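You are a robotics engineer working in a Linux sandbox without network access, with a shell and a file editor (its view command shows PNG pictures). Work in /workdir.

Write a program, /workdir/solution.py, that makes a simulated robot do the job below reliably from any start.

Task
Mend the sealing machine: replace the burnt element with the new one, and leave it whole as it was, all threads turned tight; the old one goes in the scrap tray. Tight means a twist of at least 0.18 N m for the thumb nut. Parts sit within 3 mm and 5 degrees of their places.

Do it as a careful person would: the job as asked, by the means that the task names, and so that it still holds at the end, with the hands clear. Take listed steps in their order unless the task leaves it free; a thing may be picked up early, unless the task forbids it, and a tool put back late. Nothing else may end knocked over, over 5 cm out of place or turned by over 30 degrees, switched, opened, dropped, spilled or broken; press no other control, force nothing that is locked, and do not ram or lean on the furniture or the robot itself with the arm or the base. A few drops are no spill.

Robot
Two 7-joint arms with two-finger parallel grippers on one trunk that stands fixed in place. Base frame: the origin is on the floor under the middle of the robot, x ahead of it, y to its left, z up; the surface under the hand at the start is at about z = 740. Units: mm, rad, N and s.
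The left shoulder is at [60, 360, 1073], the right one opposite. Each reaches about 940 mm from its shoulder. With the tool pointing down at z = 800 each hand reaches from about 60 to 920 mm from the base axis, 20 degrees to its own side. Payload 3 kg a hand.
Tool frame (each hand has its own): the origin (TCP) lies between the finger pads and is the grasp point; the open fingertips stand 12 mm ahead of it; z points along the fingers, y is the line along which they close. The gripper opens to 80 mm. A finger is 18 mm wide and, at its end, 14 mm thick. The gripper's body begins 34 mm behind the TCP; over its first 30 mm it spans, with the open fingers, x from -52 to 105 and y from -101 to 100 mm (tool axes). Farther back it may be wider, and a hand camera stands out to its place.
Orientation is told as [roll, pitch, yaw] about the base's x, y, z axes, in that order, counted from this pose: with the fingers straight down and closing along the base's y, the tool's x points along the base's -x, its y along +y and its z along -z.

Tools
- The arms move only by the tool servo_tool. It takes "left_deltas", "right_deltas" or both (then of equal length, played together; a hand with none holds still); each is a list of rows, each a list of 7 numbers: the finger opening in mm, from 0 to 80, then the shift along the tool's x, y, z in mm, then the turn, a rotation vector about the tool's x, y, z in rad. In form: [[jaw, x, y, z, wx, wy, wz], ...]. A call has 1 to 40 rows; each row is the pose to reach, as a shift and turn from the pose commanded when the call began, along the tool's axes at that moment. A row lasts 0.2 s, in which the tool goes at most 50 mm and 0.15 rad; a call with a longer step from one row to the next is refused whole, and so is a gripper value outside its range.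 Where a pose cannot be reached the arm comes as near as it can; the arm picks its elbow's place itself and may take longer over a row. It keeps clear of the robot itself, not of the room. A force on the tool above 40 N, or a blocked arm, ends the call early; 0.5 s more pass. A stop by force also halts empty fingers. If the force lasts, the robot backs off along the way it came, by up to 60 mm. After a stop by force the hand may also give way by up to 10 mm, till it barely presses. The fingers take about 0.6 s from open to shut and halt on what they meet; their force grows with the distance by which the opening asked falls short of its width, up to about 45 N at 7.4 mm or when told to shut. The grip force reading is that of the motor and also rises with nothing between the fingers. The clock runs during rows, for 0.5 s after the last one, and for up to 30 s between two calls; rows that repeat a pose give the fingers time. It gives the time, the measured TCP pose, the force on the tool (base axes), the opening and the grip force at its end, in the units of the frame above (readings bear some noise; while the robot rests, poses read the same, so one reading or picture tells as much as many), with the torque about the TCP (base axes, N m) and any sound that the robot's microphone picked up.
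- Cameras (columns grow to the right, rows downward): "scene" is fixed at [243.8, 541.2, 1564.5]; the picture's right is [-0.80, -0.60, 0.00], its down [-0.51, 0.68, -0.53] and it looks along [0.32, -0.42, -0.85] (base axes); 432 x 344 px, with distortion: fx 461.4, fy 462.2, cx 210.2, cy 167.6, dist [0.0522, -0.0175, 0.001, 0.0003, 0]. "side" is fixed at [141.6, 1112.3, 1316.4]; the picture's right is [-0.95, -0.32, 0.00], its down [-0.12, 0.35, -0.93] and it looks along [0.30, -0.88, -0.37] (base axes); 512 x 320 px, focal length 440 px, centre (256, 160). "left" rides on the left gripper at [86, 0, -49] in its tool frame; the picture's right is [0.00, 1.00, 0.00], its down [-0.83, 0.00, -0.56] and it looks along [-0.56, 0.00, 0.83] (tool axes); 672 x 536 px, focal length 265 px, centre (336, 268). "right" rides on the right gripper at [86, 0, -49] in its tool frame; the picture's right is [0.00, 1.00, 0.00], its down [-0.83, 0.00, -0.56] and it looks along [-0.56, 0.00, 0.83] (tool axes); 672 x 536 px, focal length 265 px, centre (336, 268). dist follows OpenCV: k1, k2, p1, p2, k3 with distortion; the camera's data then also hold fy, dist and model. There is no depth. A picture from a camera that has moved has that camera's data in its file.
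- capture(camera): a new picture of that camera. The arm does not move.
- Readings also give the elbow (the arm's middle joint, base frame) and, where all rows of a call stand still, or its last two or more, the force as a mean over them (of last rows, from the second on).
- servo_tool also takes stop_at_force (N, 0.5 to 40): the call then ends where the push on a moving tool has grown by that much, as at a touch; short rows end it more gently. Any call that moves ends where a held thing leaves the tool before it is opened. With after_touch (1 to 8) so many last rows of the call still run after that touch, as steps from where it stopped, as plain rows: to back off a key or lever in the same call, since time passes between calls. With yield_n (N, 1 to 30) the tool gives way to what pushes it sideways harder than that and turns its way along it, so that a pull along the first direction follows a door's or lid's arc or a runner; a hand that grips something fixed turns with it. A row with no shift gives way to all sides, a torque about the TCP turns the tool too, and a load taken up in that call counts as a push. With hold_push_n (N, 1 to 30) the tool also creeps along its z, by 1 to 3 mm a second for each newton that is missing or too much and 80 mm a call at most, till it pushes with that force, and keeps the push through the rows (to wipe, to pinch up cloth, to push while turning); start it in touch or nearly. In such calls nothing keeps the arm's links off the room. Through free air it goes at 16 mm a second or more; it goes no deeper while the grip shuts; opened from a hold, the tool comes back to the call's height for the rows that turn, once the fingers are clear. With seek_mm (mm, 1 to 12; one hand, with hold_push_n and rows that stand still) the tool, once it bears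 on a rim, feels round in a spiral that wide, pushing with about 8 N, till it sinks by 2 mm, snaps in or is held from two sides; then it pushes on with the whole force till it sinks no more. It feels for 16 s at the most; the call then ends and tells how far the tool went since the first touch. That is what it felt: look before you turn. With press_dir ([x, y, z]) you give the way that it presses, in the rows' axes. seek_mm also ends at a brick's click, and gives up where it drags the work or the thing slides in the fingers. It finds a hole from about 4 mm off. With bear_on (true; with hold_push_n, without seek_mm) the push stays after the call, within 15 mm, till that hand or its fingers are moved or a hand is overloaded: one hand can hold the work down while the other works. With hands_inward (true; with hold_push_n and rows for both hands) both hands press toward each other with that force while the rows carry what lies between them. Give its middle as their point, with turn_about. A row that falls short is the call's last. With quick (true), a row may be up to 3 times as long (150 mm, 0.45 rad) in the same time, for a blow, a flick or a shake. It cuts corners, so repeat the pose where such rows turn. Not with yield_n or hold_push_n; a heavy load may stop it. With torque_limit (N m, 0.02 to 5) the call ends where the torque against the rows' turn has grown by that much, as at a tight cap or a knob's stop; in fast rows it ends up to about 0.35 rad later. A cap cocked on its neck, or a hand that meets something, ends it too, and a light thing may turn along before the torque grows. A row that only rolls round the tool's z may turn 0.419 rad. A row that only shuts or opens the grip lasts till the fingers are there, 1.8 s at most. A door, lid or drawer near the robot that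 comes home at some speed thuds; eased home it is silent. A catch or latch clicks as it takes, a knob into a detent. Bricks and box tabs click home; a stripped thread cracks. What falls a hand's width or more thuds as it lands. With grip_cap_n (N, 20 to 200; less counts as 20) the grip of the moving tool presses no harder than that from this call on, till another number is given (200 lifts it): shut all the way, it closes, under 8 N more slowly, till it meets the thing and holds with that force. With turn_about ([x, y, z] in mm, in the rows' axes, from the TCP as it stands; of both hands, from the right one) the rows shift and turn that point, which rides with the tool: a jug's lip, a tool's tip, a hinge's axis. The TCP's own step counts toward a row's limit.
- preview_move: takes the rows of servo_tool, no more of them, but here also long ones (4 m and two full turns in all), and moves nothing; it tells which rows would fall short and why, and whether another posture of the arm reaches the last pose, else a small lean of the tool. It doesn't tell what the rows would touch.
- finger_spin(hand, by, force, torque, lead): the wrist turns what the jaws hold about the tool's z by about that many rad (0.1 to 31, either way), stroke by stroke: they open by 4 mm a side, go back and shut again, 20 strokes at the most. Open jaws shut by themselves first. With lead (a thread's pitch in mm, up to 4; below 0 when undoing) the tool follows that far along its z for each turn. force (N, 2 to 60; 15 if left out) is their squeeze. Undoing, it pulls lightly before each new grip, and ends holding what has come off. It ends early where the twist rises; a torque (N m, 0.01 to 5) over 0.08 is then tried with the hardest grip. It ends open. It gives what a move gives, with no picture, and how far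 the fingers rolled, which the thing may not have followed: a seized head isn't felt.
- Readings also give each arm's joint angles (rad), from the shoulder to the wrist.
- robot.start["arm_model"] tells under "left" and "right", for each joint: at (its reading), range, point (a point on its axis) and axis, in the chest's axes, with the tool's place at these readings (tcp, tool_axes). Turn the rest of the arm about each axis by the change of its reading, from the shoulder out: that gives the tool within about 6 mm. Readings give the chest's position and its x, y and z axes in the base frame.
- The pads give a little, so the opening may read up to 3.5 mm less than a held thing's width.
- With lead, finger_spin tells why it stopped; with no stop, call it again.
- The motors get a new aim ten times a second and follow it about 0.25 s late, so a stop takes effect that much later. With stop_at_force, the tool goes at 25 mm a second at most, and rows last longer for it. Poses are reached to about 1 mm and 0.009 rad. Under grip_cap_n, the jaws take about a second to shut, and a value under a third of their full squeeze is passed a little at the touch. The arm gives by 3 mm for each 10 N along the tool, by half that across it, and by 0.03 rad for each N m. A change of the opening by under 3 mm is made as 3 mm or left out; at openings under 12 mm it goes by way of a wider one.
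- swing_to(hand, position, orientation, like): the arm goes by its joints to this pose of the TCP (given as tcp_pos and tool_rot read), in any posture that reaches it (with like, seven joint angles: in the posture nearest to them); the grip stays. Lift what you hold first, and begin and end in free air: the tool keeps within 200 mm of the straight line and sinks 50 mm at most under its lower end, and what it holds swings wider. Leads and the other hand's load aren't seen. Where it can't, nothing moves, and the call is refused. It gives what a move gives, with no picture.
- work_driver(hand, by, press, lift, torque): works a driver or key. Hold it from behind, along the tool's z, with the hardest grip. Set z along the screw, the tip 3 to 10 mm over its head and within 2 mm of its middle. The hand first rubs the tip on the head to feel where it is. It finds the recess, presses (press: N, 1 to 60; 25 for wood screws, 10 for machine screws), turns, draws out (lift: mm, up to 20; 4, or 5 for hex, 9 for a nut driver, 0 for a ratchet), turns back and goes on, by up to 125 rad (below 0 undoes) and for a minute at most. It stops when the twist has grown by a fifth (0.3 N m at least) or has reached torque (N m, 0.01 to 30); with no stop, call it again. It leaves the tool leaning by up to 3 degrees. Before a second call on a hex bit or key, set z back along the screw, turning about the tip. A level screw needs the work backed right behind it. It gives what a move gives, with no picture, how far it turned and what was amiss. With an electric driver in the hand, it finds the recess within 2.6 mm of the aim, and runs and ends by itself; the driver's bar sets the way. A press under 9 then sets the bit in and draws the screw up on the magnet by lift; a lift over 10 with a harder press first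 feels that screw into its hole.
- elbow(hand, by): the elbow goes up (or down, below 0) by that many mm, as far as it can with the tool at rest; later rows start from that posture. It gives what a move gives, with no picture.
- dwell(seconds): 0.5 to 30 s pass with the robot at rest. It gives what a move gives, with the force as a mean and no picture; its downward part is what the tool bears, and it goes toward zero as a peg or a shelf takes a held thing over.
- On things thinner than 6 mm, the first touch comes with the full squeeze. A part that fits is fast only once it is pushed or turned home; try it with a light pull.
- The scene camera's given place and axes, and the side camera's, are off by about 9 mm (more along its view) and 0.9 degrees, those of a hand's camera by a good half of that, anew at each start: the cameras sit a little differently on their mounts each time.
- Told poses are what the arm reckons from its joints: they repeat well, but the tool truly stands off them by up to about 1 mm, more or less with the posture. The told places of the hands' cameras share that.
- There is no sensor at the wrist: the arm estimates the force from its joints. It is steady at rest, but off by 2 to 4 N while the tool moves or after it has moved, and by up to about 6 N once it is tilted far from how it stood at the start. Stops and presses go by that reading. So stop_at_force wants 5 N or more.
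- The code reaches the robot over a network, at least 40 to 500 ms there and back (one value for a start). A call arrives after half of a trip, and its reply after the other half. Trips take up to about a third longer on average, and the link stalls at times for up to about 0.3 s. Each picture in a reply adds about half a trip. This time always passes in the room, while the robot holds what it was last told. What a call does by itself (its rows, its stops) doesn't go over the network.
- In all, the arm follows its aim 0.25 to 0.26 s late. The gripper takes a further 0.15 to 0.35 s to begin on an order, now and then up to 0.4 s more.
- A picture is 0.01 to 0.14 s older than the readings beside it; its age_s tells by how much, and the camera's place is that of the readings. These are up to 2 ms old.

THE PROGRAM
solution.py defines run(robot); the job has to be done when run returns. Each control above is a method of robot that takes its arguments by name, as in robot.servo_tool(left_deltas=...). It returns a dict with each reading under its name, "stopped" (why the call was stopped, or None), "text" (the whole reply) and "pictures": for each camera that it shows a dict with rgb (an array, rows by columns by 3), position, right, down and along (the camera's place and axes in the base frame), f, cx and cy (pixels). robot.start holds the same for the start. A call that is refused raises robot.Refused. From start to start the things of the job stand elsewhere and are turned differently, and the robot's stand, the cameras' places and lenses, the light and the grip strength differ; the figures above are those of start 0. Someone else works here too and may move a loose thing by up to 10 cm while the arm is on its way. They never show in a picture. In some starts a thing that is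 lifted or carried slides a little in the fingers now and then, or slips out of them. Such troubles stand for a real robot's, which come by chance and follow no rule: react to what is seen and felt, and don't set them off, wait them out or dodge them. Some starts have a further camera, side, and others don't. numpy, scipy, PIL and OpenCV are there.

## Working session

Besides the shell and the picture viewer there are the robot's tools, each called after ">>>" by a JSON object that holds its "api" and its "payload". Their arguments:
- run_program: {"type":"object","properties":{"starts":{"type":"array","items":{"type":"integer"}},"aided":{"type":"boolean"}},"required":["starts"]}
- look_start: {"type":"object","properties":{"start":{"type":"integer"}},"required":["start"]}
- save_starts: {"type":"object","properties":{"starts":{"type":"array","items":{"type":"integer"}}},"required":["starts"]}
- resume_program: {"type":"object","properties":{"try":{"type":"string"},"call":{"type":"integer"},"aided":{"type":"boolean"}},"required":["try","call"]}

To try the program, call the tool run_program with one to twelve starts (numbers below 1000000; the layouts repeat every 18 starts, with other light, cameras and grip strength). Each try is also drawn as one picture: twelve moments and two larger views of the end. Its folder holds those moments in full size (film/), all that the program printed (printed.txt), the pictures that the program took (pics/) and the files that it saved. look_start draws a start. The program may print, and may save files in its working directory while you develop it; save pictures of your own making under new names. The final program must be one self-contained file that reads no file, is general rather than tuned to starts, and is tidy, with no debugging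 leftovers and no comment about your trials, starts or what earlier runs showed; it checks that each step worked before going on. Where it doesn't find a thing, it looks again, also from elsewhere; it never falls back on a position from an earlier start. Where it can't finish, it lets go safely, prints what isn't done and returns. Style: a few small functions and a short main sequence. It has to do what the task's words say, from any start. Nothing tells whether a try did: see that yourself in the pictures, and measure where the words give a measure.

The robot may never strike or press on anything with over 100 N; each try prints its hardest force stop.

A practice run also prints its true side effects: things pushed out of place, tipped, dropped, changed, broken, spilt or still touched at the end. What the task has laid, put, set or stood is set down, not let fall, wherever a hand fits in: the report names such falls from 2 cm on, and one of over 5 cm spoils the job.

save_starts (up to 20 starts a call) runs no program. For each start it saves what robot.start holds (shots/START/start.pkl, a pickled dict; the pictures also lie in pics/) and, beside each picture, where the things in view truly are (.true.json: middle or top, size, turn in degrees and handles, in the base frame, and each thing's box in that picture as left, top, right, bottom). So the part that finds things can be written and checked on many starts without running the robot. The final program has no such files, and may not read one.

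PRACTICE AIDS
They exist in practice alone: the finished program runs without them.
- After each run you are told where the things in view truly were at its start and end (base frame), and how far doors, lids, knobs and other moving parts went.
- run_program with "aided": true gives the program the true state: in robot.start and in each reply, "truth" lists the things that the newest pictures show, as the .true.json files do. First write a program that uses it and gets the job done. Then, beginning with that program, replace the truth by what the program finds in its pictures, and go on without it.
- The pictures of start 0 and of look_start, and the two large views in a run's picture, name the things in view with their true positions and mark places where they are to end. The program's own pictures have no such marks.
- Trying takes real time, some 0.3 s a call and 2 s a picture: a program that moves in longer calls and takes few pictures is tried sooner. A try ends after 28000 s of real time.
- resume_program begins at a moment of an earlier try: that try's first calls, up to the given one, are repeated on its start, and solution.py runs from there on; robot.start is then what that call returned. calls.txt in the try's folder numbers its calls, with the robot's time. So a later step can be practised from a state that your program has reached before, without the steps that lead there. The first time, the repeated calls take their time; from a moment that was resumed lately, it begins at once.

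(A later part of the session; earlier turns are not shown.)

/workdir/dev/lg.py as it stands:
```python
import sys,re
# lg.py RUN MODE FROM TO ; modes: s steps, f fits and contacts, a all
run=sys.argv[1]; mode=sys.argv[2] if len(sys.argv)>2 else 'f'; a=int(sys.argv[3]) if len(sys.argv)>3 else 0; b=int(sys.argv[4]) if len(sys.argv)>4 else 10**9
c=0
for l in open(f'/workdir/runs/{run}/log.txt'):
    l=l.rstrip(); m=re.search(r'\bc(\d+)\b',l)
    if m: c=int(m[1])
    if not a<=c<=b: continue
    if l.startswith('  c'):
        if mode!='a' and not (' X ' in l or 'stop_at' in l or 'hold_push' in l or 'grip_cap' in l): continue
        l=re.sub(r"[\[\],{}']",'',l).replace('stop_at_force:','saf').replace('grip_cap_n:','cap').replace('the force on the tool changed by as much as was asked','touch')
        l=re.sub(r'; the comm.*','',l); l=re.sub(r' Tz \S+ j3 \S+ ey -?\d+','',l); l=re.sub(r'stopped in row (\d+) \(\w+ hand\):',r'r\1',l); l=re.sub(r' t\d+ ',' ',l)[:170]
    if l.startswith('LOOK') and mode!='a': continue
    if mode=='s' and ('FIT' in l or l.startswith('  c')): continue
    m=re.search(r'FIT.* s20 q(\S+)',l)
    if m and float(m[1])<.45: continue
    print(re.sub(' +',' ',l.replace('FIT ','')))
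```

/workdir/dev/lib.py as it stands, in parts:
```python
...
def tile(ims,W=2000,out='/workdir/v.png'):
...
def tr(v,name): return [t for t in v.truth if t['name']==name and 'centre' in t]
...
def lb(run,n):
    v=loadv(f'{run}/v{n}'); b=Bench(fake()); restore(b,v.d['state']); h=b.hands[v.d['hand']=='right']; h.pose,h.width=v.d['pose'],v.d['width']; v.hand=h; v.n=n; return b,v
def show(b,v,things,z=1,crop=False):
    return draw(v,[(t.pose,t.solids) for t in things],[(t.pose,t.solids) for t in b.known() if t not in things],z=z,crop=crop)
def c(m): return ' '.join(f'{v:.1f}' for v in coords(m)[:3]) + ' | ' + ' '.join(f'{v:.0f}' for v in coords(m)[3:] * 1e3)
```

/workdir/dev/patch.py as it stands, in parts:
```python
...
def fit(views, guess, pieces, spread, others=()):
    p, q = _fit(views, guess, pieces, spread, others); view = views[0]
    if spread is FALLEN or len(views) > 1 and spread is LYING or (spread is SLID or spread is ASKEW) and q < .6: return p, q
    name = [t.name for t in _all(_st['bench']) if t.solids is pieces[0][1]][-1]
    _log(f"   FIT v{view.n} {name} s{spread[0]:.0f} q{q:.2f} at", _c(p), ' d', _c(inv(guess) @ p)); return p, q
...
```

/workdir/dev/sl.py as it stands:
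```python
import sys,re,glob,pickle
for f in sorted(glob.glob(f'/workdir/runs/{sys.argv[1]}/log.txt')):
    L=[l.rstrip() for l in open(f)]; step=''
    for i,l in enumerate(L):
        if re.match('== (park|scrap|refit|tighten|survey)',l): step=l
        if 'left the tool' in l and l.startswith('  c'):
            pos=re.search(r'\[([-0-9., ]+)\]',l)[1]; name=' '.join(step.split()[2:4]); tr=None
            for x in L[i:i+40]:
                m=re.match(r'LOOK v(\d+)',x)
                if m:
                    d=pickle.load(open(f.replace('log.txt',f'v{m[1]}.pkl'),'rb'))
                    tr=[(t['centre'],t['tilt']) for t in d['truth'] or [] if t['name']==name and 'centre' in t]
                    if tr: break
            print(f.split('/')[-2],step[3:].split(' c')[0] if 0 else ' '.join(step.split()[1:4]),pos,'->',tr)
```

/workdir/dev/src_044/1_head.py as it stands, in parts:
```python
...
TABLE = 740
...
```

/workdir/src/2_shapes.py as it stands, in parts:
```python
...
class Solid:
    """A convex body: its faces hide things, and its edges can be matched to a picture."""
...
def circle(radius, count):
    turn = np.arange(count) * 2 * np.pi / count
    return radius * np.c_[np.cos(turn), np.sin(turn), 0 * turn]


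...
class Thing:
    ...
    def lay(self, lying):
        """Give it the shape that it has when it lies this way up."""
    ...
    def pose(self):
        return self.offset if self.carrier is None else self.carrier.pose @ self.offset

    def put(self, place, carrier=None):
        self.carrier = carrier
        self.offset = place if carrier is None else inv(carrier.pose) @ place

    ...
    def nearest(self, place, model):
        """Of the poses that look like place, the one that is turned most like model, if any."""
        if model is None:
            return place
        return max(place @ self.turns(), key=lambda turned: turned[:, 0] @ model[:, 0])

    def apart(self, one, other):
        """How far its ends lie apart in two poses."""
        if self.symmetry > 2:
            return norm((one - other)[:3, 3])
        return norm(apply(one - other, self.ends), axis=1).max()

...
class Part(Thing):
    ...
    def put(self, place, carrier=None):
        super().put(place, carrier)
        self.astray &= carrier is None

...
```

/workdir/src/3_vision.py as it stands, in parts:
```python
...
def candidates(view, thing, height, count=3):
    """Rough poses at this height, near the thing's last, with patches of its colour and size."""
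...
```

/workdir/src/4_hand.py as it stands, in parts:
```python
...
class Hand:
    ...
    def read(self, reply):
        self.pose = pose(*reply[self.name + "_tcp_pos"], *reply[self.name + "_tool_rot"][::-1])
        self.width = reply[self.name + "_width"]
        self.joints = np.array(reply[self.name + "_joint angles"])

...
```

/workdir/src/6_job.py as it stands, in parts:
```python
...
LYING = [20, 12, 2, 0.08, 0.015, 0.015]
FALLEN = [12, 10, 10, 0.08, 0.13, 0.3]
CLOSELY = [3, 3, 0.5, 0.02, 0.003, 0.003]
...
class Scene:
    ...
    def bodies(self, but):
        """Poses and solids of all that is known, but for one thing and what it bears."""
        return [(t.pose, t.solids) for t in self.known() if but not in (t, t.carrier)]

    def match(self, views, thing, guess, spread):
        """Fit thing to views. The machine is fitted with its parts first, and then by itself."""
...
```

>>> {"api": "run_program", "payload": {"starts": [54,55,56,57,58,59,60,61,62,51], "aided": true}}

```text
start 54: the program ran to its end; ended at 1404 s after 593 calls; force stops 0; side effects: none; picture: runs/046_start54/film.png
truly, at the start (base frame, mm): sealing machine middle [559.0, 18.0, 795.0], turned -116.0 degrees; new element middle [471.0, 330.0, 760.0], turned -15.0 degrees; tape cover middle [574.0, 33.0, 804.0], turned -116.0 degrees; clamp frame middle [574.0, 33.0, 805.0], turned -116.0 degrees; press arm middle [568.0, 22.0, 834.0], turned -117.0 degrees; thumb nut middle [626.0, 138.0, 809.0], turned -116.0 degrees; thumb nut middle [522.0, -71.0, 809.0], turned -116.0 degrees; burnt element middle [574.0, 33.0, 802.0], turned -116.0 degrees; scrap tray top [545.0, -249.0, 744.0], turned 90.0 degrees; spares rest middle [471.0, 330.0, 748.0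], turned -105.0 degrees; scrap tray middle [545.0, -249.0, 752.0], turned -90.0 degrees; leaflet middle [834.0, 22.0, 873.0], turned -89.0 degrees
truly, at the end (base frame, mm): sealing machine middle [558.0, 18.0, 795.0], turned -117.0 degrees; new element middle [573.0, 34.0, 802.0], turned -117.0 degrees; tape cover middle [573.0, 33.0, 804.0], turned -117.0 degrees; clamp frame middle [573.0, 33.0, 805.0], turned -117.0 degrees; press arm middle [566.0, 22.0, 834.0], turned -117.0 degrees; thumb nut middle [626.0, 138.0, 809.0], turned 25.0 degrees; thumb nut middle [519.0, -71.0, 808.0], turned -118.0 degrees; burnt element middle [544.0, -249.0, 748.0], turned -180.0 degrees; scrap tray top [545.0, -249.0, 744.0], turned 90.0 degrees; spares rest middle [471.0, 330.0, 748.0], turned -105.0 degrees; scrap tray middle [545.0, -249.0, 752.0], turned -90.0 degrees
truly, parts that move: yellow shop tray front wall turns from 90 (shut) to 0 (open) degrees: 0 at the start, 0 to 0 on the way, 0 at the end; yellow shop tray left front ear turns from 90 (shut) to 0 (open) degrees: 0 at the start, 0 to 0 on the way, 0 at the end; yellow shop tray right front ear turns from 90 (shut) to 0 (open) degrees: 0 at the start, 0 to 0 on the way, 0 at the end; yellow shop tray right outer wall turns from 90 (shut) to 0 (open) degrees: 0 at the start, 0 to 0 on the way, 0 at the end; yellow shop tray left outer wall turns from 90 (shut) to 0 (open) degrees: 0 at the start, 0 to 0 on the way, 0 at the end; yellow shop tray left inner wall turns from 90 (shut) to 0 (open) degrees: 0 at the start, 0 to 0 on the way, 0 at the end

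start 55: the program ran to its end; ended at 1730 s after 667 calls; force stops 0; side effects: none; picture: runs/046_start55/film.png
truly, at the start (base frame, mm): sealing machine middle [467.0, -80.0, 795.0], turned -66.0 degrees; new element middle [506.0, 235.0, 760.0], turned -3.0 degrees; tape cover middle [464.0, -59.0, 804.0], turned -66.0 degrees; clamp frame middle [464.0, -59.0, 805.0], turned -66.0 degrees; press arm middle [469.0, -71.0, 834.0], turned -66.0 degrees; thumb nut middle [416.0, 48.0, 809.0], turned -66.0 degrees; thumb nut middle [512.0, -166.0, 809.0], turned -66.0 degrees; burnt element middle [464.0, -59.0, 802.0], turned -66.0 degrees; scrap tray top [544.0, -316.0, 744.0], turned 90.0 degrees; scrap tray middle [544.0, -316.0, 752.0], turned -90.0 degrees; spares rest middle [506.0, 235.0, 748.0], turned -93.0 degrees; leaflet middle [824.0, -21.0, 873.0], turned -103.0 degrees
truly, at the end (base frame, mm): sealing machine middle [466.0, -80.0, 795.0], turned -66.0 degrees; new element middle [464.0, -59.0, 802.0], turned 114.0 degrees; tape cover middle [464.0, -59.0, 804.0], turned -66.0 degrees; clamp frame middle [465.0, -59.0, 805.0], turned -66.0 degrees; press arm middle [470.0, -71.0, 834.0], turned -66.0 degrees; thumb nut middle [417.0, 48.0, 809.0], turned 88.0 degrees; thumb nut middle [511.0, -166.0, 808.0], turned -6.0 degrees; burnt element middle [556.0, -316.0, 748.0], turned 180.0 degrees; scrap tray top [544.0, -316.0, 744.0], turned 90.0 degrees; scrap tray middle [544.0, -316.0, 752.0], turned -90.0 degrees; spares rest middle [506.0, 235.0, 748.0], turned -93.0 degrees
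Trying again: the clamp frame is not where it was.
Trying again: the clamp frame is not where it was.

start 56: the program ran to its end; ended at 2176 s after 759 calls; force stops 0; side effects: none; picture: runs/046_start56/film.png
truly, at the start (base frame, mm): sealing machine middle [572.0, 37.0, 795.0], turned -122.0 degrees; new element middle [579.0, 363.0, 760.0], turned 27.0 degrees; tape cover middle [587.0, 51.0, 804.0], turned -122.0 degrees; clamp frame middle [587.0, 51.0, 805.0], turned -122.0 degrees; press arm middle [581.0, 40.0, 834.0], turned -122.0 degrees; thumb nut middle [649.0, 150.0, 809.0], turned -122.0 degrees; thumb nut middle [526.0, -48.0, 809.0], turned -122.0 degrees; burnt element middle [587.0, 51.0, 802.0], turned -122.0 degrees; scrap tray top [656.0, -251.0, 744.0], turned 87.0 degrees; spares rest middle [579.0, 363.0, 748.0], turned -63.0 degrees; scrap tray middle [656.0, -251.0, 752.0], turned -93.0 degrees
truly, at the end (base frame, mm): sealing machine middle [572.0, 38.0, 795.0], turned -123.0 degrees; new element middle [588.0, 51.0, 802.0], turned -123.0 degrees; tape cover middle [588.0, 50.0, 804.0], turned -122.0 degrees; clamp frame middle [588.0, 51.0, 805.0], turned -123.0 degrees; press arm middle [581.0, 40.0, 834.0], turned -123.0 degrees; thumb nut middle [651.0, 150.0, 809.0], turned -23.0 degrees; thumb nut middle [524.0, -47.0, 808.0], turned -125.0 degrees; burnt element middle [657.0, -252.0, 748.0], turned 177.0 degrees; scrap tray top [656.0, -251.0, 744.0], turned 87.0 degrees; spares rest middle [579.0, 363.0, 748.0], turned -63.0 degrees
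Trying again: the clamp frame is not where it was.
Trying again: the clamp frame is not where it was.
Trying again: the fingers cannot get at the clamp frame.
Trying again: the thumb nut is not where it was.

start 57: the program ran to its end; ended at 1708 s after 641 calls; force stops 0; side effects: none; picture: runs/046_start57/film.png
truly, at the start (base frame, mm): sealing machine middle [601.0, 2.0, 795.0], turned -99.0 degrees; new element middle [547.0, 340.0, 760.0], turned 4.0 degrees; tape cover middle [610.0, 21.0, 804.0], turned -99.0 degrees; clamp frame middle [610.0, 21.0, 805.0], turned -99.0 degrees; press arm middle [608.0, 8.0, 834.0], turned -99.0 degrees; thumb nut middle [628.0, 137.0, 809.0], turned -99.0 degrees; thumb nut middle [592.0, -95.0, 809.0], turned -99.0 degrees; burnt element middle [610.0, 21.0, 802.0], turned -99.0 degrees; scrap tray top [542.0, -248.0, 744.0], turned 88.0 degrees; scrap tray middle [542.0, -248.0, 752.0], turned -92.0 degrees; leaflet middle [823.0, 44.0, 873.0], turned -84.0 degrees; spares rest middle [547.0, 340.0, 748.0], turned -86.0 degrees
truly, at the end (base frame, mm): sealing machine middle [600.0, 3.0, 795.0], turned -100.0 degrees; new element middle [610.0, 21.0, 802.0], turned -100.0 degrees; tape cover middle [610.0, 21.0, 804.0], turned -100.0 degrees; clamp frame middle [610.0, 21.0, 805.0], turned -100.0 degrees; press arm middle [607.0, 9.0, 834.0], turned -100.0 degrees; thumb nut middle [629.0, 137.0, 809.0], turned 42.0 degrees; thumb nut middle [590.0, -94.0, 808.0], turned -102.0 degrees; burnt element middle [529.0, -249.0, 748.0], turned -2.0 degrees; scrap tray top [542.0, -248.0, 744.0], turned 88.0 degrees; spares rest middle [547.0, 340.0, 748.0], turned -86.0 degrees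; scrap tray middle [542.0, -248.0, 752.0], turned -92.0 degrees
Trying again: something is in the way of the burnt element.
Trying again: a part slipped out of the left hand.

start 58: the program ran to its end; ended at 1482 s after 577 calls; force stops 0; side effects: none; picture: runs/046_start58/film.png
truly, at the start (base frame, mm): sealing machine middle [648.0, 54.0, 795.0], turned -133.0 degrees; new element middle [670.0, 373.0, 760.0], turned -21.0 degrees; tape cover middle [666.0, 65.0, 804.0], turned -133.0 degrees; clamp frame middle [666.0, 65.0, 805.0], turned -133.0 degrees; press arm middle [657.0, 55.0, 834.0], turned -133.0 degrees; thumb nut middle [746.0, 151.0, 809.0], turned -133.0 degrees; thumb nut middle [587.0, -21.0, 809.0], turned -133.0 degrees; burnt element middle [666.0, 65.0, 802.0], turned -133.0 degrees; scrap tray top [650.0, -236.0, 744.0], turned 78.0 degrees; scrap tray middle [650.0, -236.0, 752.0], turned -102.0 degrees; spares rest middle [670.0, 373.0, 748.0], turned -111.0 degrees; leaflet middle [922.0, 112.0, 873.0], turned -86.0 degrees
truly, at the end (base frame, mm): sealing machine middle [648.0, 55.0, 795.0], turned -133.0 degrees; new element middle [666.0, 65.0, 802.0], turned -133.0 degrees; tape cover middle [667.0, 65.0, 804.0], turned -133.0 degrees; clamp frame middle [667.0, 65.0, 805.0], turned -133.0 degrees; press arm middle [658.0, 55.0, 834.0], turned -133.0 degrees; thumb nut middle [746.0, 150.0, 809.0], turned 20.0 degrees; thumb nut middle [587.0, -20.0, 808.0], turned -125.0 degrees; burnt element middle [650.0, -236.0, 748.0], turned 168.0 degrees; scrap tray top [650.0, -236.0, 744.0], turned 78.0 degrees
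truly, parts that move: yellow shop tray front wall turns from 90 (shut) to 0 (open) degrees: 0 at the start, 0 to 0 on the way, 0 at the end; yellow shop tray left front ear turns from 90 (shut) to 0 (open) degrees: 0 at the start, 0 to 0 on the way, 0 at the end; yellow shop tray right front ear turns from 90 (shut) to 0 (open) degrees: 0 at the start, 0 to 0 on the way, 0 at the end

start 59: the program ran to its end; ended at 1599 s after 608 calls; force stops 0; side effects: none; picture: runs/046_start59/film.png
truly, at the start (base frame, mm): sealing machine middle [416.0, 94.0, 795.0], turned -98.0 degrees; new element middle [379.0, 352.0, 760.0], turned -20.0 degrees; tape cover middle [424.0, 113.0, 804.0], turned -98.0 degrees; clamp frame middle [424.0, 113.0, 805.0], turned -98.0 degrees; press arm middle [423.0, 101.0, 834.0], turned -98.0 degrees; thumb nut middle [440.0, 229.0, 809.0], turned -98.0 degrees; thumb nut middle [408.0, -2.0, 809.0], turned -98.0 degrees; burnt element middle [424.0, 113.0, 802.0], turned -98.0 degrees; scrap tray top [450.0, -226.0, 744.0], turned 67.0 degrees; spares rest middle [379.0, 352.0, 748.0], turned -110.0 degrees; scrap tray middle [450.0, -226.0, 752.0], turned -113.0 degrees; leaflet middle [723.0, 24.0, 873.0], turned -85.0 degrees; tea towel middle [574.0, 620.0, 763.0], its own corners [[636.0, 722.0, 774.0], [522.0, 703.0, 741.0], [567.0, 572.0, 798.0], [670.0, 556.0, 745.0]], 26% lying open
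truly, at the end (base frame, mm): sealing machine middle [415.0, 95.0, 795.0], turned -98.0 degrees; new element middle [423.0, 114.0, 802.0], turned 82.0 degrees; tape cover middle [424.0, 113.0, 804.0], turned -98.0 degrees; clamp frame middle [425.0, 115.0, 805.0], turned -98.0 degrees; press arm middle [421.0, 101.0, 834.0], turned -98.0 degrees; thumb nut middle [440.0, 230.0, 809.0], turned 51.0 degrees; thumb nut middle [407.0, -2.0, 808.0], turned -42.0 degrees; burnt element middle [451.0, -227.0, 748.0], turned 157.0 degrees; scrap tray top [450.0, -226.0, 744.0], turned 67.0 degrees; spares rest middle [379.0, 352.0, 748.0], turned -110.0 degrees; scrap tray middle [450.0, -226.0, 752.0], turned -113.0 degrees

start 60: the program ran to its end; ended at 1493 s after 575 calls; force stops 0; side effects: none; picture: runs/046_start60/film.png
truly, at the start (base frame, mm): sealing machine middle [585.0, -12.0, 795.0], turned -109.0 degrees; new element middle [599.0, 243.0, 760.0], turned -8.0 degrees; tape cover middle [597.0, 4.0, 804.0], turned -109.0 degrees; clamp frame middle [597.0, 4.0, 805.0], turned -109.0 degrees; press arm middle [593.0, -8.0, 834.0], turned -109.0 degrees; thumb nut middle [636.0, 115.0, 809.0], turned -109.0 degrees; thumb nut middle [558.0, -106.0, 809.0], turned -109.0 degrees; burnt element middle [597.0, 4.0, 802.0], turned -109.0 degrees; scrap tray top [552.0, -324.0, 744.0], turned 104.0 degrees; spares rest middle [599.0, 243.0, 748.0], turned -98.0 degrees; scrap tray middle [552.0, -324.0, 752.0], turned -76.0 degrees
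truly, at the end (base frame, mm): sealing machine middle [585.0, -12.0, 795.0], turned -110.0 degrees; new element middle [598.0, 5.0, 802.0], turned 71.0 degrees; tape cover middle [598.0, 3.0, 804.0], turned -109.0 degrees; clamp frame middle [598.0, 5.0, 805.0], turned -109.0 degrees; press arm middle [593.0, -7.0, 834.0], turned -109.0 degrees; thumb nut middle [637.0, 115.0, 809.0], turned 47.0 degrees; thumb nut middle [558.0, -106.0, 808.0], turned -114.0 degrees; burnt element middle [552.0, -324.0, 748.0], turned -166.0 degrees; scrap tray top [552.0, -324.0, 744.0], turned 104.0 degrees; scrap tray middle [552.0, -324.0, 752.0], turned -76.0 degrees; spares rest middle [599.0, 243.0, 748.0], turned -98.0 degrees

start 61: the program ran to its end; ended at 1935 s after 793 calls; force stops 0; side effects: none; picture: runs/046_start61/film.png
truly, at the start (base frame, mm): sealing machine middle [548.0, 14.0, 795.0], turned -115.0 degrees; new element middle [541.0, 327.0, 760.0], turned -4.0 degrees; tape cover middle [562.0, 30.0, 804.0], turned -115.0 degrees; clamp frame middle [562.0, 30.0, 805.0], turned -115.0 degrees; press arm middle [557.0, 18.0, 834.0], turned -115.0 degrees; thumb nut middle [612.0, 136.0, 809.0], turned -115.0 degrees; thumb nut middle [513.0, -76.0, 809.0], turned -115.0 degrees; burnt element middle [562.0, 30.0, 802.0], turned -115.0 degrees; scrap tray top [512.0, -224.0, 744.0], turned 89.0 degrees; scrap tray middle [512.0, -224.0, 752.0], turned -91.0 degrees; spares rest middle [541.0, 327.0, 748.0], turned -94.0 degrees; leaflet middle [806.0, 80.0, 873.0], turned -88.0 degrees
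truly, at the end (base frame, mm): sealing machine middle [550.0, 14.0, 795.0], turned -115.0 degrees; new element middle [564.0, 29.0, 802.0], turned -115.0 degrees; tape cover middle [564.0, 29.0, 804.0], turned -115.0 degrees; clamp frame middle [564.0, 30.0, 805.0], turned -115.0 degrees; press arm middle [557.0, 18.0, 834.0], turned -115.0 degrees; thumb nut middle [613.0, 136.0, 809.0], turned 68.0 degrees; thumb nut middle [514.0, -76.0, 808.0], turned -121.0 degrees; burnt element middle [524.0, -225.0, 748.0], turned 178.0 degrees; scrap tray top [512.0, -224.0, 744.0], turned 89.0 degrees; spares rest middle [541.0, 327.0, 748.0], turned -94.0 degrees; scrap tray middle [512.0, -224.0, 752.0], turned -91.0 degrees
Trying again: the tape cover does not sit right.
Trying again: the press arm is not where it was.
Trying again: the press arm is not where it was.
Trying again: the press arm may not be upright yet.

start 62: the program ran to its end; ended at 1368 s after 553 calls; force stops 0; side effects: none; picture: runs/046_start62/film.png
truly, at the start (base frame, mm): sealing machine middle [471.0, 30.0, 795.0], turned -122.0 degrees; new element middle [564.0, 287.0, 760.0], turned 7.0 degrees; tape cover middle [486.0, 44.0, 804.0], turned -122.0 degrees; clamp frame middle [486.0, 44.0, 805.0], turned -122.0 degrees; press arm middle [479.0, 33.0, 834.0], turned -122.0 degrees; thumb nut middle [548.0, 143.0, 809.0], turned -122.0 degrees; thumb nut middle [424.0, -55.0, 809.0], turned -122.0 degrees; burnt element middle [486.0, 44.0, 802.0], turned -122.0 degrees; scrap tray top [511.0, -275.0, 744.0], turned 60.0 degrees; spares rest middle [564.0, 287.0, 748.0], turned -83.0 degrees; leaflet middle [825.0, 89.0, 873.0], turned -91.0 degrees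; scrap tray middle [511.0, -275.0, 752.0], turned -120.0 degrees
truly, at the end (base frame, mm): sealing machine middle [470.0, 30.0, 795.0], turned -123.0 degrees; new element middle [486.0, 43.0, 802.0], turned -123.0 degrees; tape cover middle [487.0, 43.0, 804.0], turned -123.0 degrees; clamp frame middle [486.0, 44.0, 805.0], turned -123.0 degrees; press arm middle [479.0, 32.0, 834.0], turned -123.0 degrees; thumb nut middle [549.0, 142.0, 809.0], turned 30.0 degrees; thumb nut middle [422.0, -55.0, 808.0], turned 171.0 degrees; burnt element middle [511.0, -276.0, 748.0], turned 150.0 degrees; scrap tray top [511.0, -275.0, 744.0], turned 60.0 degrees; scrap tray middle [511.0, -275.0, 752.0], turned -120.0 degrees; spares rest middle [564.0, 287.0, 748.0], turned -83.0 degrees

start 51: the program ran to its end; ended at 1493 s after 593 calls; force stops 0; side effects: none; picture: runs/046_start51/film.png
truly, at the start (base frame, mm): sealing machine middle [635.0, 7.0, 795.0], turned -142.0 degrees; new element middle [608.0, 375.0, 760.0], turned 16.0 degrees; tape cover middle [655.0, 14.0, 804.0], turned -142.0 degrees; clamp frame middle [655.0, 14.0, 805.0], turned -142.0 degrees; press arm middle [645.0, 6.0, 834.0], turned -142.0 degrees; thumb nut middle [747.0, 87.0, 809.0], turned -142.0 degrees; thumb nut middle [563.0, -58.0, 809.0], turned -142.0 degrees; burnt element middle [655.0, 14.0, 802.0], turned -142.0 degrees; scrap tray top [638.0, -247.0, 744.0], turned 70.0 degrees; scrap tray middle [638.0, -247.0, 752.0], turned -110.0 degrees; spares rest middle [608.0, 375.0, 748.0], turned -74.0 degrees; leaflet middle [945.0, 39.0, 873.0], turned -101.0 degrees
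truly, at the end (base frame, mm): sealing machine middle [635.0, 8.0, 795.0], turned -142.0 degrees; new element middle [655.0, 15.0, 802.0], turned -142.0 degrees; tape cover middle [655.0, 15.0, 804.0], turned -142.0 degrees; clamp frame middle [655.0, 15.0, 805.0], turned -142.0 degrees; press arm middle [645.0, 8.0, 834.0], turned -142.0 degrees; thumb nut middle [746.0, 88.0, 809.0], turned 12.0 degrees; thumb nut middle [563.0, -57.0, 808.0], turned -88.0 degrees; burnt element middle [640.0, -247.0, 748.0], turned 160.0 degrees; scrap tray top [638.0, -247.0, 744.0], turned 70.0 degrees; spares rest middle [608.0, 375.0, 748.0], turned -74.0 degrees
```

```bash
cd /workdir; for r in 55 56 57 61; do echo "--- $r"; grep -E "^(!!|##|== (drag|turn_over|topple|retrieve))" runs/046_start$r/log.txt | grep -v "TROUBLE \(park\|refit\|take\)" | cut -c1-190; done; python3 dev/mv.py '046*'; python3 dev/sl.py '046*'; grep -c seek_mm runs/046*/log.txt
```

```text
--- 55
## FALLEN True clamp frame lying 0 v81 411.2 471.0 745.7 | -1610 1 3 true [([411.0, 471.0, 745.0], -92.0, 0)] 12s
== retrieve clamp frame c389 t968 cpu77
--- 56
## FALLEN True clamp frame lying 2 v81 586.0 576.8 741.4 | 1644 3 0 true [([586.0, 577.0, 745.0], -86.0, 0)] 159s
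== retrieve clamp frame c399 t1004 cpu233
== drag clamp frame c399 t1004 cpu234
!! TROUBLE retrieve the fingers cannot get at the clamp frame
## FALLEN True clamp frame lying 0 v85 532.4 574.7 747.6 | 1573 3 2 true [([533.0, 575.0, 745.0], -90.0, 0)] 182s
== retrieve clamp frame c428 t1102 cpu418
--- 57
!! TROUBLE set_down something is in the way of the burnt element
!! TROUBLE scrap something is in the way of the burnt element
## FALLEN True new element lying 0 v67 547.6 340.8 761.0 | 30 -2 -12 true [([547.0, 341.0, 760.0], 2.0, 0)] 17s
== retrieve new element c296 t799 cpu80
--- 61
## FALLEN True press arm lying 2 v135 770.1 -358.6 764.9 | 540 -3 -5 true [([770.0, -359.0, 760.0], -149.0, 178)] 157s
== retrieve press arm c665 t1598 cpu263
== turn_over press arm c686 t1674 cpu268
## FALLEN True press arm lying 0 v143 632.2 -371.1 763.0 | -2957 -3 2 true [([631.0, -371.0, 763.0], 10.0, 0)] 14s
== retrieve press arm c719 t1765 cpu283
046_start55 clamp frame v75->v76 [437.0, 529.0, 745.0] -94.0 0 -> [411.0, 471.0, 745.0] -92.0 0 hand [439. 557. 763.]
046_start56 clamp frame v75->v76 [534.0, 617.0, 745.0] -91.0 0 -> [586.0, 577.0, 745.0] -86.0 0 hand [535. 644. 755.]
046_start56 clamp frame v83->v84 [586.0, 577.0, 745.0] -86.0 0 -> [533.0, 575.0, 745.0] -90.0 0 hand [ 386.  340. 1110.]
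046_start61 press arm v129->v130 [703.0, -341.0, 763.0] -149.0 0 -> [770.0, -359.0, 760.0] -149.0 178 hand [ 710. -337.  822.]
046_start57 refit new element 535.1, 338.7, 787.2 -> [([547.0, 341.0, 760.0], 0)]
runs/046_start51/log.txt:0
runs/046_start54/log.txt:0
runs/046_start55/log.txt:0
runs/046_start56/log.txt:2
runs/046_start57/log.txt:0
runs/046_start58/log.txt:1
runs/046_start59/log.txt:0
runs/046_start60/log.txt:1
runs/046_start61/log.txt:1
runs/046_start62/log.txt:0
```

```bash
cd /workdir; python3 dev/lg.py 046_start56 f 372 400 | cut -c1-150 | head -60; python3 dev/lg.py 046_start57 f 225 262 | cut -c1-190 | head -50
```

```text
 c372 l n2 cap 200 386.3 340.2 1110.4 0.0 -0.004 -0.002 w 80.0 F 3.9 0.7 -0.1
 v78 machine s3 q0.64 at 586.9 49.4 798.1 | -2141 -0 1 d 1.0 -0.4 0.1 | -1 -0 1
 v78 machine s1 q0.76 at 587.5 50.2 798.2 | -2141 -1 1 d -1.0 0.1 0.0 | -0 -1 -0
 v78 machine s3 q0.65 at 586.9 49.4 798.1 | -2141 -0 1 d 0.9 -0.1 0.1 | 0 -0 1
 v78 machine s1 q0.76 at 587.5 50.2 798.2 | -2141 -1 1 d -1.0 0.1 0.0 | -0 -1 -0
== take clamp frame c376 t959 cpu71
 v79 clamp frame s3 q0.02 at 537.5 615.5 740.3 | -1584 -2 -1 d 0.1 2.4 0.0 | 8 -0 -0
!! TROUBLE take the clamp frame is not where it was
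 -> take None 535.1 615.6 740.3 | -1592 -2 -1
!! TROUBLE refit the clamp frame is not where it was
 -> refit None 535.1 615.6 740.3 | -1592 -2 -1
== refit clamp frame c381 t968 cpu73
== park clamp frame c381 t968 cpu73
== look_round clamp frame c384 t974 cpu73
 v81 clamp frame s3 q0.43 at 586.0 576.8 736.4 | 1644 3 0 d -0.0 0.0 -0.1 | 1 -0 -0
## FALLEN True clamp frame lying 2 v81 586.0 576.8 741.4 | 1644 3 0 true [([586.0, 577.0, 745.0], -86.0, 0)] 159s
 -> look_round None 586.0 576.8 736.4 | 1644 3 0
== take clamp frame c399 t1004 cpu233
== retrieve clamp frame c399 t1004 cpu233
== drag clamp frame c399 t1004 cpu234
 c226 r n2 cap 20 620.4 85.1 812.7 1.401 -0.002 -0.002 w 13.4 F 1.8 1.5 0.7
 c227 r n6 saf 18 620.4 85.3 815.5 1.403 -0.002 -0.004 w 13.4 F 0.6 0.7 -1.1
 -> take right -64.6 -0.0 -14.3 | -0 0 0
 v52 scrap tray s3 q0.54 at 540.5 -249.7 739.9 | 3104 0 -0 d -2.4 0.4 -0.1 | -1 0 -0
 v52 scrap tray s20 q0.85 at 488.6 -247.1 738.0 | 3105 -3 -0 d -20.6 0.3 -2.0 | 5 -3 -0
 v52 scrap tray s20 q0.80 at 539.5 -249.0 737.9 | 3105 -2 0 d -8.5 -0.4 -2.1 | 5 -2 0
 v52 scrap tray s20 q0.86 at 482.5 -246.9 738.1 | 3105 -5 1 d 18.4 1.7 -1.9 | 5 -5 1
 v52 scrap tray s20 q0.76 at 541.8 -248.2 741.3 | 3106 1 -1 d -1.3 -1.5 1.4 | 2 1 -0
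 v53 scrap tray s3 q0.60 at 483.8 -245.7 740.0 | 3117 -0 -0 d -1.2 -1.3 0.0 | 11 -0 -0
 v53 scrap tray s3 q0.59 at 483.9 -245.7 740.0 | 3119 -0 -0 d -0.1 0.0 0.0 | 2 -0 -0
 v53 scrap tray s4 q0.71 at 483.2 -246.8 738.0 | 3105 -6 -0 d 0.6 1.1 -2.0 | -11 -6 -0
== set_down burnt element c235 t680 cpu58
 v54 burnt element s2 q0.89 at 471.6 -246.5 886.3 | 3105 1 3 d -0.1 -0.1 0.2 | 2 3 -0
 c238 r n27 saf 10 407.2 -243.6 779.7 3.103 0.004 -0.002 w 13.4 F 0.0 0.1 1.2
 v55 burnt element s2 q0.89 at 472.0 -246.0 765.8 | 3104 6 -2 d -0.1 0.0 -0.1 | -1 -2 -0
 c240 r n4 saf 10 407.2 -243.6 779.7 3.103 0.0 0.0 w 13.4 F 1.2 -0.7 -0.7 X r3 touch
!! TROUBLE set_down something is in the way of the burnt element
 -> set_down right -64.8 -0.1 -14.1 | 1 2 -0
!! TROUBLE scrap something is in the way of the burnt element
 -> scrap right -64.8 -0.1 -14.1 | 1 2 -0
== scrap burnt element c240 t691 cpu58
 v56 scrap tray s3 q0.47 at 484.1 -246.2 740.1 | 3105 0 -0 d -0.9 -0.6 0.1 | -0 0 -0
 v56 scrap tray s20 q0.77 at 440.1 -245.2 738.2 | 3105 -6 1 d 33.9 0.6 -1.8 | 5 -6 1
 v56 scrap tray s20 q0.90 at 542.3 -249.0 738.0 | 3105 2 1 d -2.3 -0.1 -2.0 | 5 2 1
 v56 scrap tray s20 q0.69 at 483.3 -246.8 737.9 | 3105 -2 1 d 0.8 0.6 -2.2 | -1 -2 1
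 v57 scrap tray s3 q0.70 at 541.0 -248.3 740.3 | 3107 -0 -0 d 1.3 -0.6 0.3 | 3 -0 -0
 v57 scrap tray s3 q0.55 at 540.7 -249.8 740.0 | 3103 0 -0 d 0.3 1.5 -0.0 | -4 0 -0
 v57 scrap tray s4 q0.87 at 539.4 -249.1 737.8 | 3104 -5 1 d 1.5 0.8 -2.2 | -3 -5 1
== set_down burnt element c245 t699 cpu59
 v58 burnt element s2 q0.90 at 527.7 -248.6 887.3 | 3104 7 -0 d -0.2 0.0 0.5 | -0 5 -0
 c248 r n27 saf 10 462.3 -246.0 779.6 3.105 -0.007 -0.007 w 13.4 F 0.3 0.6 1.2
 v59 burnt element s2 q0.84 at 526.9 -248.3 765.4 | 3106 -3 -7 d 0.2 0.0 -0.2 | -0 -3 0
 c250 r n4 saf 10 462.9 -246.6 774.4 3.103 -0.003 0.002 w 13.4 F -0.4 0.2 0.5
 c253 r n26 saf 6 463.5 -246.4 758.4 3.103 -0.002 0.002 w 13.4 F 0.9 0.7 -0.8 X r19 touch
 c254 r n2 cap 20 463.8 -246.3 758.8 3.104 -0.007 0.005 w 23.4 F 0.7 0.2 -0.3
 -> set_down None 527.4 -248.6 744.0 | 3104 0 0
 v60 scrap tray s3 q0.69 at 541.6 -249.7 739.9 | 3102 0 0 d -2.2 0.6 -0.1 | -2 0 0
 v60 scrap tray s3 q0.69 at 541.7 -249.8 739.9 | 3102 0 0 d -0.1 0.0 -0.1 | 0 0 0
 v60 burnt element s3 q0.90 at 528.1 -249.0 744.0 | 3103 -0 -0 d -0.7 0.3 -0.0 | -1 -0 -0
 -> scrap None 528.1 -249.0 744.0 | 3103 -0 -0
== refit new element c258 t725 cpu60
 c261 r n2 cap 200 386.0 -339.7 1109.8 0.002 0.005 0.002 w 80.0 F 2.0 0.6 -0.3
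```

```bash
cd /workdir; cat > /tmp/a.py <<'EOF'
exec(open('/workdir/dev/lib.py').read())
ims=[]
for n in (81,82,83,85):
    b,v=lb('046_start56',n); ims.append(v.rgb[::-1,::-1,::-1].copy())
tile(ims,W=1400)
EOF
python3 /tmp/a.py
```

```text
(no output)
```

View /workdir/v.png

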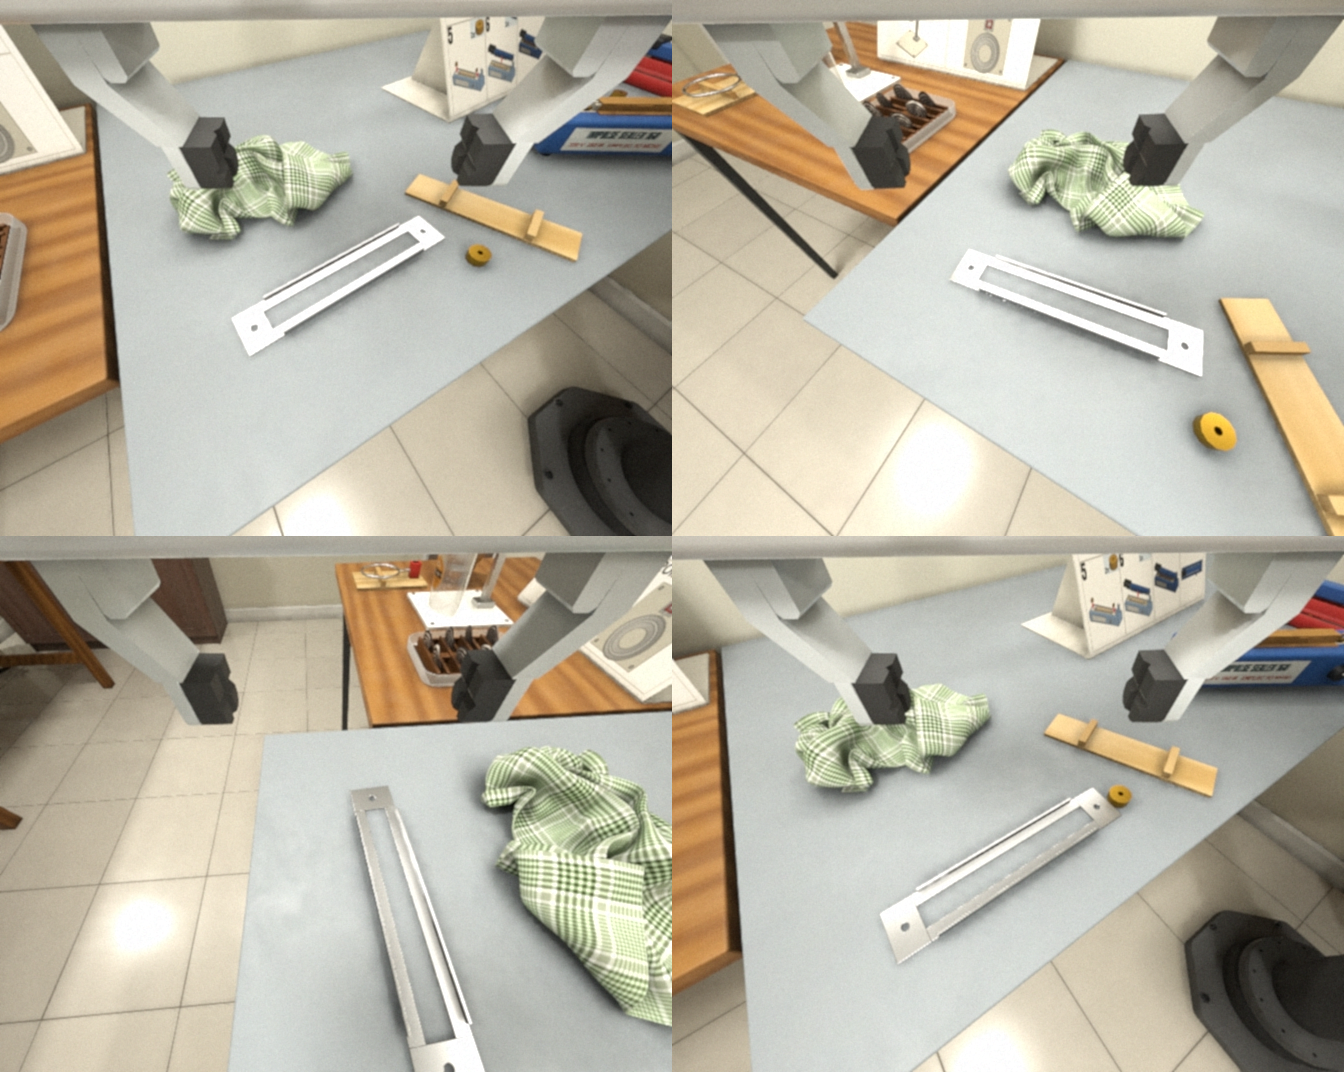

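```bash
cd /workdir; cat > /tmp/a.py <<'EOF'
exec(open('/workdir/dev/lib.py').read())
ims=[]
for n,x,y in ((52,488.6,-247.1),(52,539.5,-249),(53,483.2,-246.8),(57,539.4,-249.1)):
    b,v=lb('046_start57',n); b.tray.put(pose(x,y,738,3.105)); ims.append(show(b,v,[b.tray]).copy())
tile(ims,W=1400)
EOF
python3 /tmp/a.py; grep -h "scrap tray s[34] " runs/046*/log.txt runs/037*/log.txt | awk '{print $5,$6,$(NF-4)}' | sort | uniq -c | awk '{printf "%s/%s/%s ", $2,$3,$4}'
```

```text
s3/q0.27/-0.1 s3/q0.37/-0.1 s3/q0.39/0.1 s3/q0.46/-0.1 s3/q0.47/0.1 s3/q0.49/0.2 s3/q0.52/0.1 s3/q0.53/-0.2 s3/q0.54/-0.1 s3/q0.55/-0.0 s3/q0.55/0.1 s3/q0.58/-0.1 s3/q0.59/-0.1 s3/q0.59/0.0 s3/q0.60/-0.1 s3/q0.60/-0.2 s3/q0.60/0.0 s3/q0.60/0.1 s3/q0.61/-0.0 s3/q0.61/-0.1 s3/q0.61/-0.2 s3/q0.62/-0.1 s3/q0.63/-0.1 s3/q0.63/0.0 s3/q0.63/0.1 s3/q0.64/-0.0 s3/q0.64/0.0 s3/q0.64/0.1 s3/q0.65/0.0 s3/q0.66/-0.0 s3/q0.66/-0.2 s3/q0.66/0.0 s3/q0.67/0.0 s3/q0.67/0.1 s3/q0.68/-0.2 s3/q0.68/0.1 s3/q0.69/-0.1 s3/q0.69/0.2 s3/q0.69/0.3 s3/q0.70/0.1 s3/q0.70/0.3 s3/q0.71/-0.2 s3/q0.71/0.1 s3/q0.72/-0.2 s3/q0.72/0.0 s3/q0.72/0.1 s3/q0.72/0.2 s3/q0.73/0.1 s3/q0.74/0.1 s3/q0.74/0.3 s3/q0.75/0.1 s3/q0.75/0.2 s3/q0.75/0.3 s3/q0.76/0.1 s3/q0.78/0.3 s3/q0.79/0.3 s3/q0.82/-0.0 s3/q0.82/0.2 s3/q0.83/0.1 s4/q0.38/-2.4 s4/q0.50/-2.6 s4/q0.71/-2.0 s4/q0.77/-2.0 s4/q0.81/-2.0 s4/q0.83/-2.2 s4/q0.84/-0.3 s4/q0.87/-2.2 s4/q0.95/-2.5 s4/q0.97/-1.9 
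```

View /workdir/v.png

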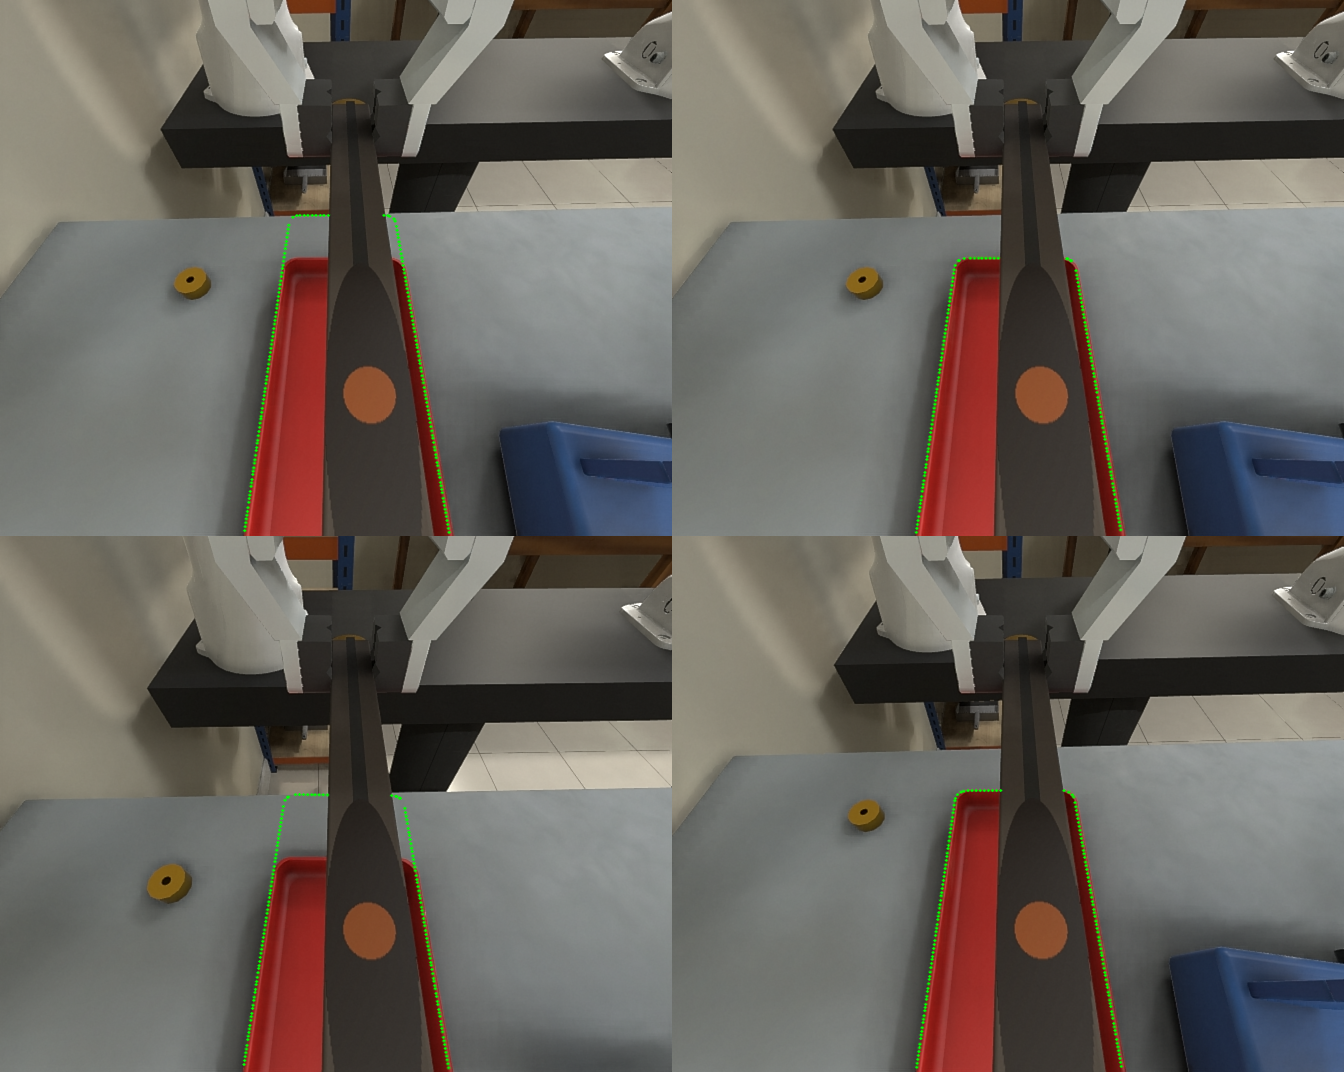

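```bash
cd /workdir; cat > /tmp/a.py <<'EOF'
exec(open('/workdir/dev/lib.py').read())
import re,os
V=[]
for d in sorted(glob.glob('/workdir/runs/046*')):
    run=d.split('/')[-1]; ns=sorted(set(map(int,re.findall(r'FIT v(\d+) scrap tray',open(d+'/log.txt').read()))))
    for n in ns:
        b,v=lb(run,n); t=tr(v,'scrap tray')
        if not t: continue
        g=pose(*t[0]['centre'][:2],TABLE,np.radians(t[0]['yaw'])+np.pi/2); V.append((b,v,g))
print(len(V))
for L,W,Z in ((115.8,40.8,23.5),(115.8,40.2,23.5),(115.2,40.2,23.5),(115.8,40.8,21.5),(115.8,40.5,22.5),(115.5,39.8,24.5),(115.5,39.8,23.5),(116,41,20.5)):
    M=[Solid([corner + point for corner in product((-L,L),(-W,W),(Z-.05,Z)) for point in circle(9,16)])]
    q=np.array([fit([v],g,[(np.eye(4),M)],CLOSELY,b.bodies(but=b.tray))[1] for b,v,g in V])
    print(L,W,Z,q.mean().round(3),np.percentile(q,[0,10,50]))
EOF
python3 /tmp/a.py
```

```text
30
115.8 40.8 23.5 0.686 [0.48 0.56 0.66]
115.8 40.2 23.5 0.86 [0.48 0.72 0.89]
115.2 40.2 23.5 0.87 [0.56 0.74 0.91]
115.8 40.8 21.5 0.844 [0.53 0.68 0.88]
115.8 40.5 22.5 0.869 [0.57 0.7  0.9 ]
115.5 39.8 24.5 0.89 [0.65 0.82 0.91]
115.5 39.8 23.5 0.83 [0.63 0.7  0.83]
116 41 20.5 0.8 [0.42 0.54 0.87]
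```

```bash
cd /workdir; sed -i 's/for L,W,Z in .*/for L,W,Z in ((115.5,39.9,24.5),(115.2,39.8,24.5),(115.5,40,24),(115.2,40,24),(115.5,39.6,25),(115,39.8,25)):/' /tmp/a.py; python3 /tmp/a.py; cat > /tmp/b.py <<'EOF'
exec(open('/workdir/dev/lib.py').read())
for run,n0 in (('046_start56',81),('046_start56',85),('046_start55',81)):
    b,v=lb(run,n0); vs=[v]+[lb(run,n0+k)[1] for k in (1,2)]
    for w in vs: w.hand=v.hand
    t=[x for w in vs for x in tr(w,'clamp frame')][0]; g=pose(*t['centre'][:2],TABLE,np.radians(t['yaw']))
    p=b.frame
    for l in (0,2):
        p.lay(l)
        for sp in (LYING,FALLEN):
            P,q=b.match(vs,p,g,sp); print(run,n0,l,sp[2],c(P),round(q,2),[round(b.match([w],p,P,CLOSELY)[1],2) for w in vs])
    print([ (round(p.apart(g,p.nearest(k,g)))) for w in vs for k in candidates(w,p,TABLE,2)])
EOF
python3 /tmp/b.py
```

```text
30
115.5 39.9 24.5 0.892 [0.67 0.8  0.91]
115.2 39.8 24.5 0.883 [0.7  0.75 0.91]
115.5 40 24 0.877 [0.67 0.71 0.9 ]
115.2 40 24 0.871 [0.57 0.71 0.91]
115.5 39.6 25 0.899 [0.72 0.83 0.91]
115 39.8 25 0.87 [0.57 0.71 0.91]
046_start56 81 0 2 586.5 576.3 741.9 | -1500 -5 13 0.53 [np.float64(0.62), np.float64(0.48), np.float64(0.62)]
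046_start56 81 0 10 587.1 576.1 740.6 | -1502 -11 45 0.51 [np.float64(0.59), np.float64(0.54), np.float64(0.61)]
046_start56 81 2 2 586.3 576.7 735.8 | -1500 -6 0 0.44 [np.float64(0.5), np.float64(0.42), np.float64(0.51)]
046_start56 81 2 10 586.2 576.4 734.2 | -1499 9 -101 0.48 [np.float64(0.56), np.float64(0.42), np.float64(0.64)]
[288, 276, 35, 390, 181, 39]
046_start56 85 0 2 532.4 574.6 742.4 | -1568 -3 -1 0.54 [np.float64(0.56), np.float64(0.52), np.float64(0.63)]
046_start56 85 0 10 532.3 574.7 742.8 | -1568 -3 -8 0.53 [np.float64(0.57), np.float64(0.55), np.float64(0.64)]
046_start56 85 2 2 532.0 574.9 737.4 | -1567 -1 -0 0.44 [np.float64(0.43), np.float64(0.39), np.float64(0.68)]
046_start56 85 2 10 530.9 576.6 740.6 | -1568 -5 -144 0.51 [np.float64(0.55), np.float64(0.47), np.float64(0.63)]
[239, 223, 17, 196, 12, 31]
046_start55 81 0 2 411.2 471.0 740.6 | -1610 1 3 0.73 [np.float64(0.64), np.float64(0.74), np.float64(0.8)]
046_start55 81 0 10 411.2 471.0 740.7 | -1610 1 6 0.73 [np.float64(0.68), np.float64(0.73), np.float64(0.78)]
046_start55 81 2 2 411.2 470.9 734.5 | -1610 1 8 0.71 [np.float64(0.67), np.float64(0.57), np.float64(0.81)]
046_start55 81 2 10 411.6 470.9 734.0 | -1611 -1 50 0.71 [np.float64(0.66), np.float64(0.71), np.float64(0.81)]
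[226, 290, 210, 198, 254, 266]
```

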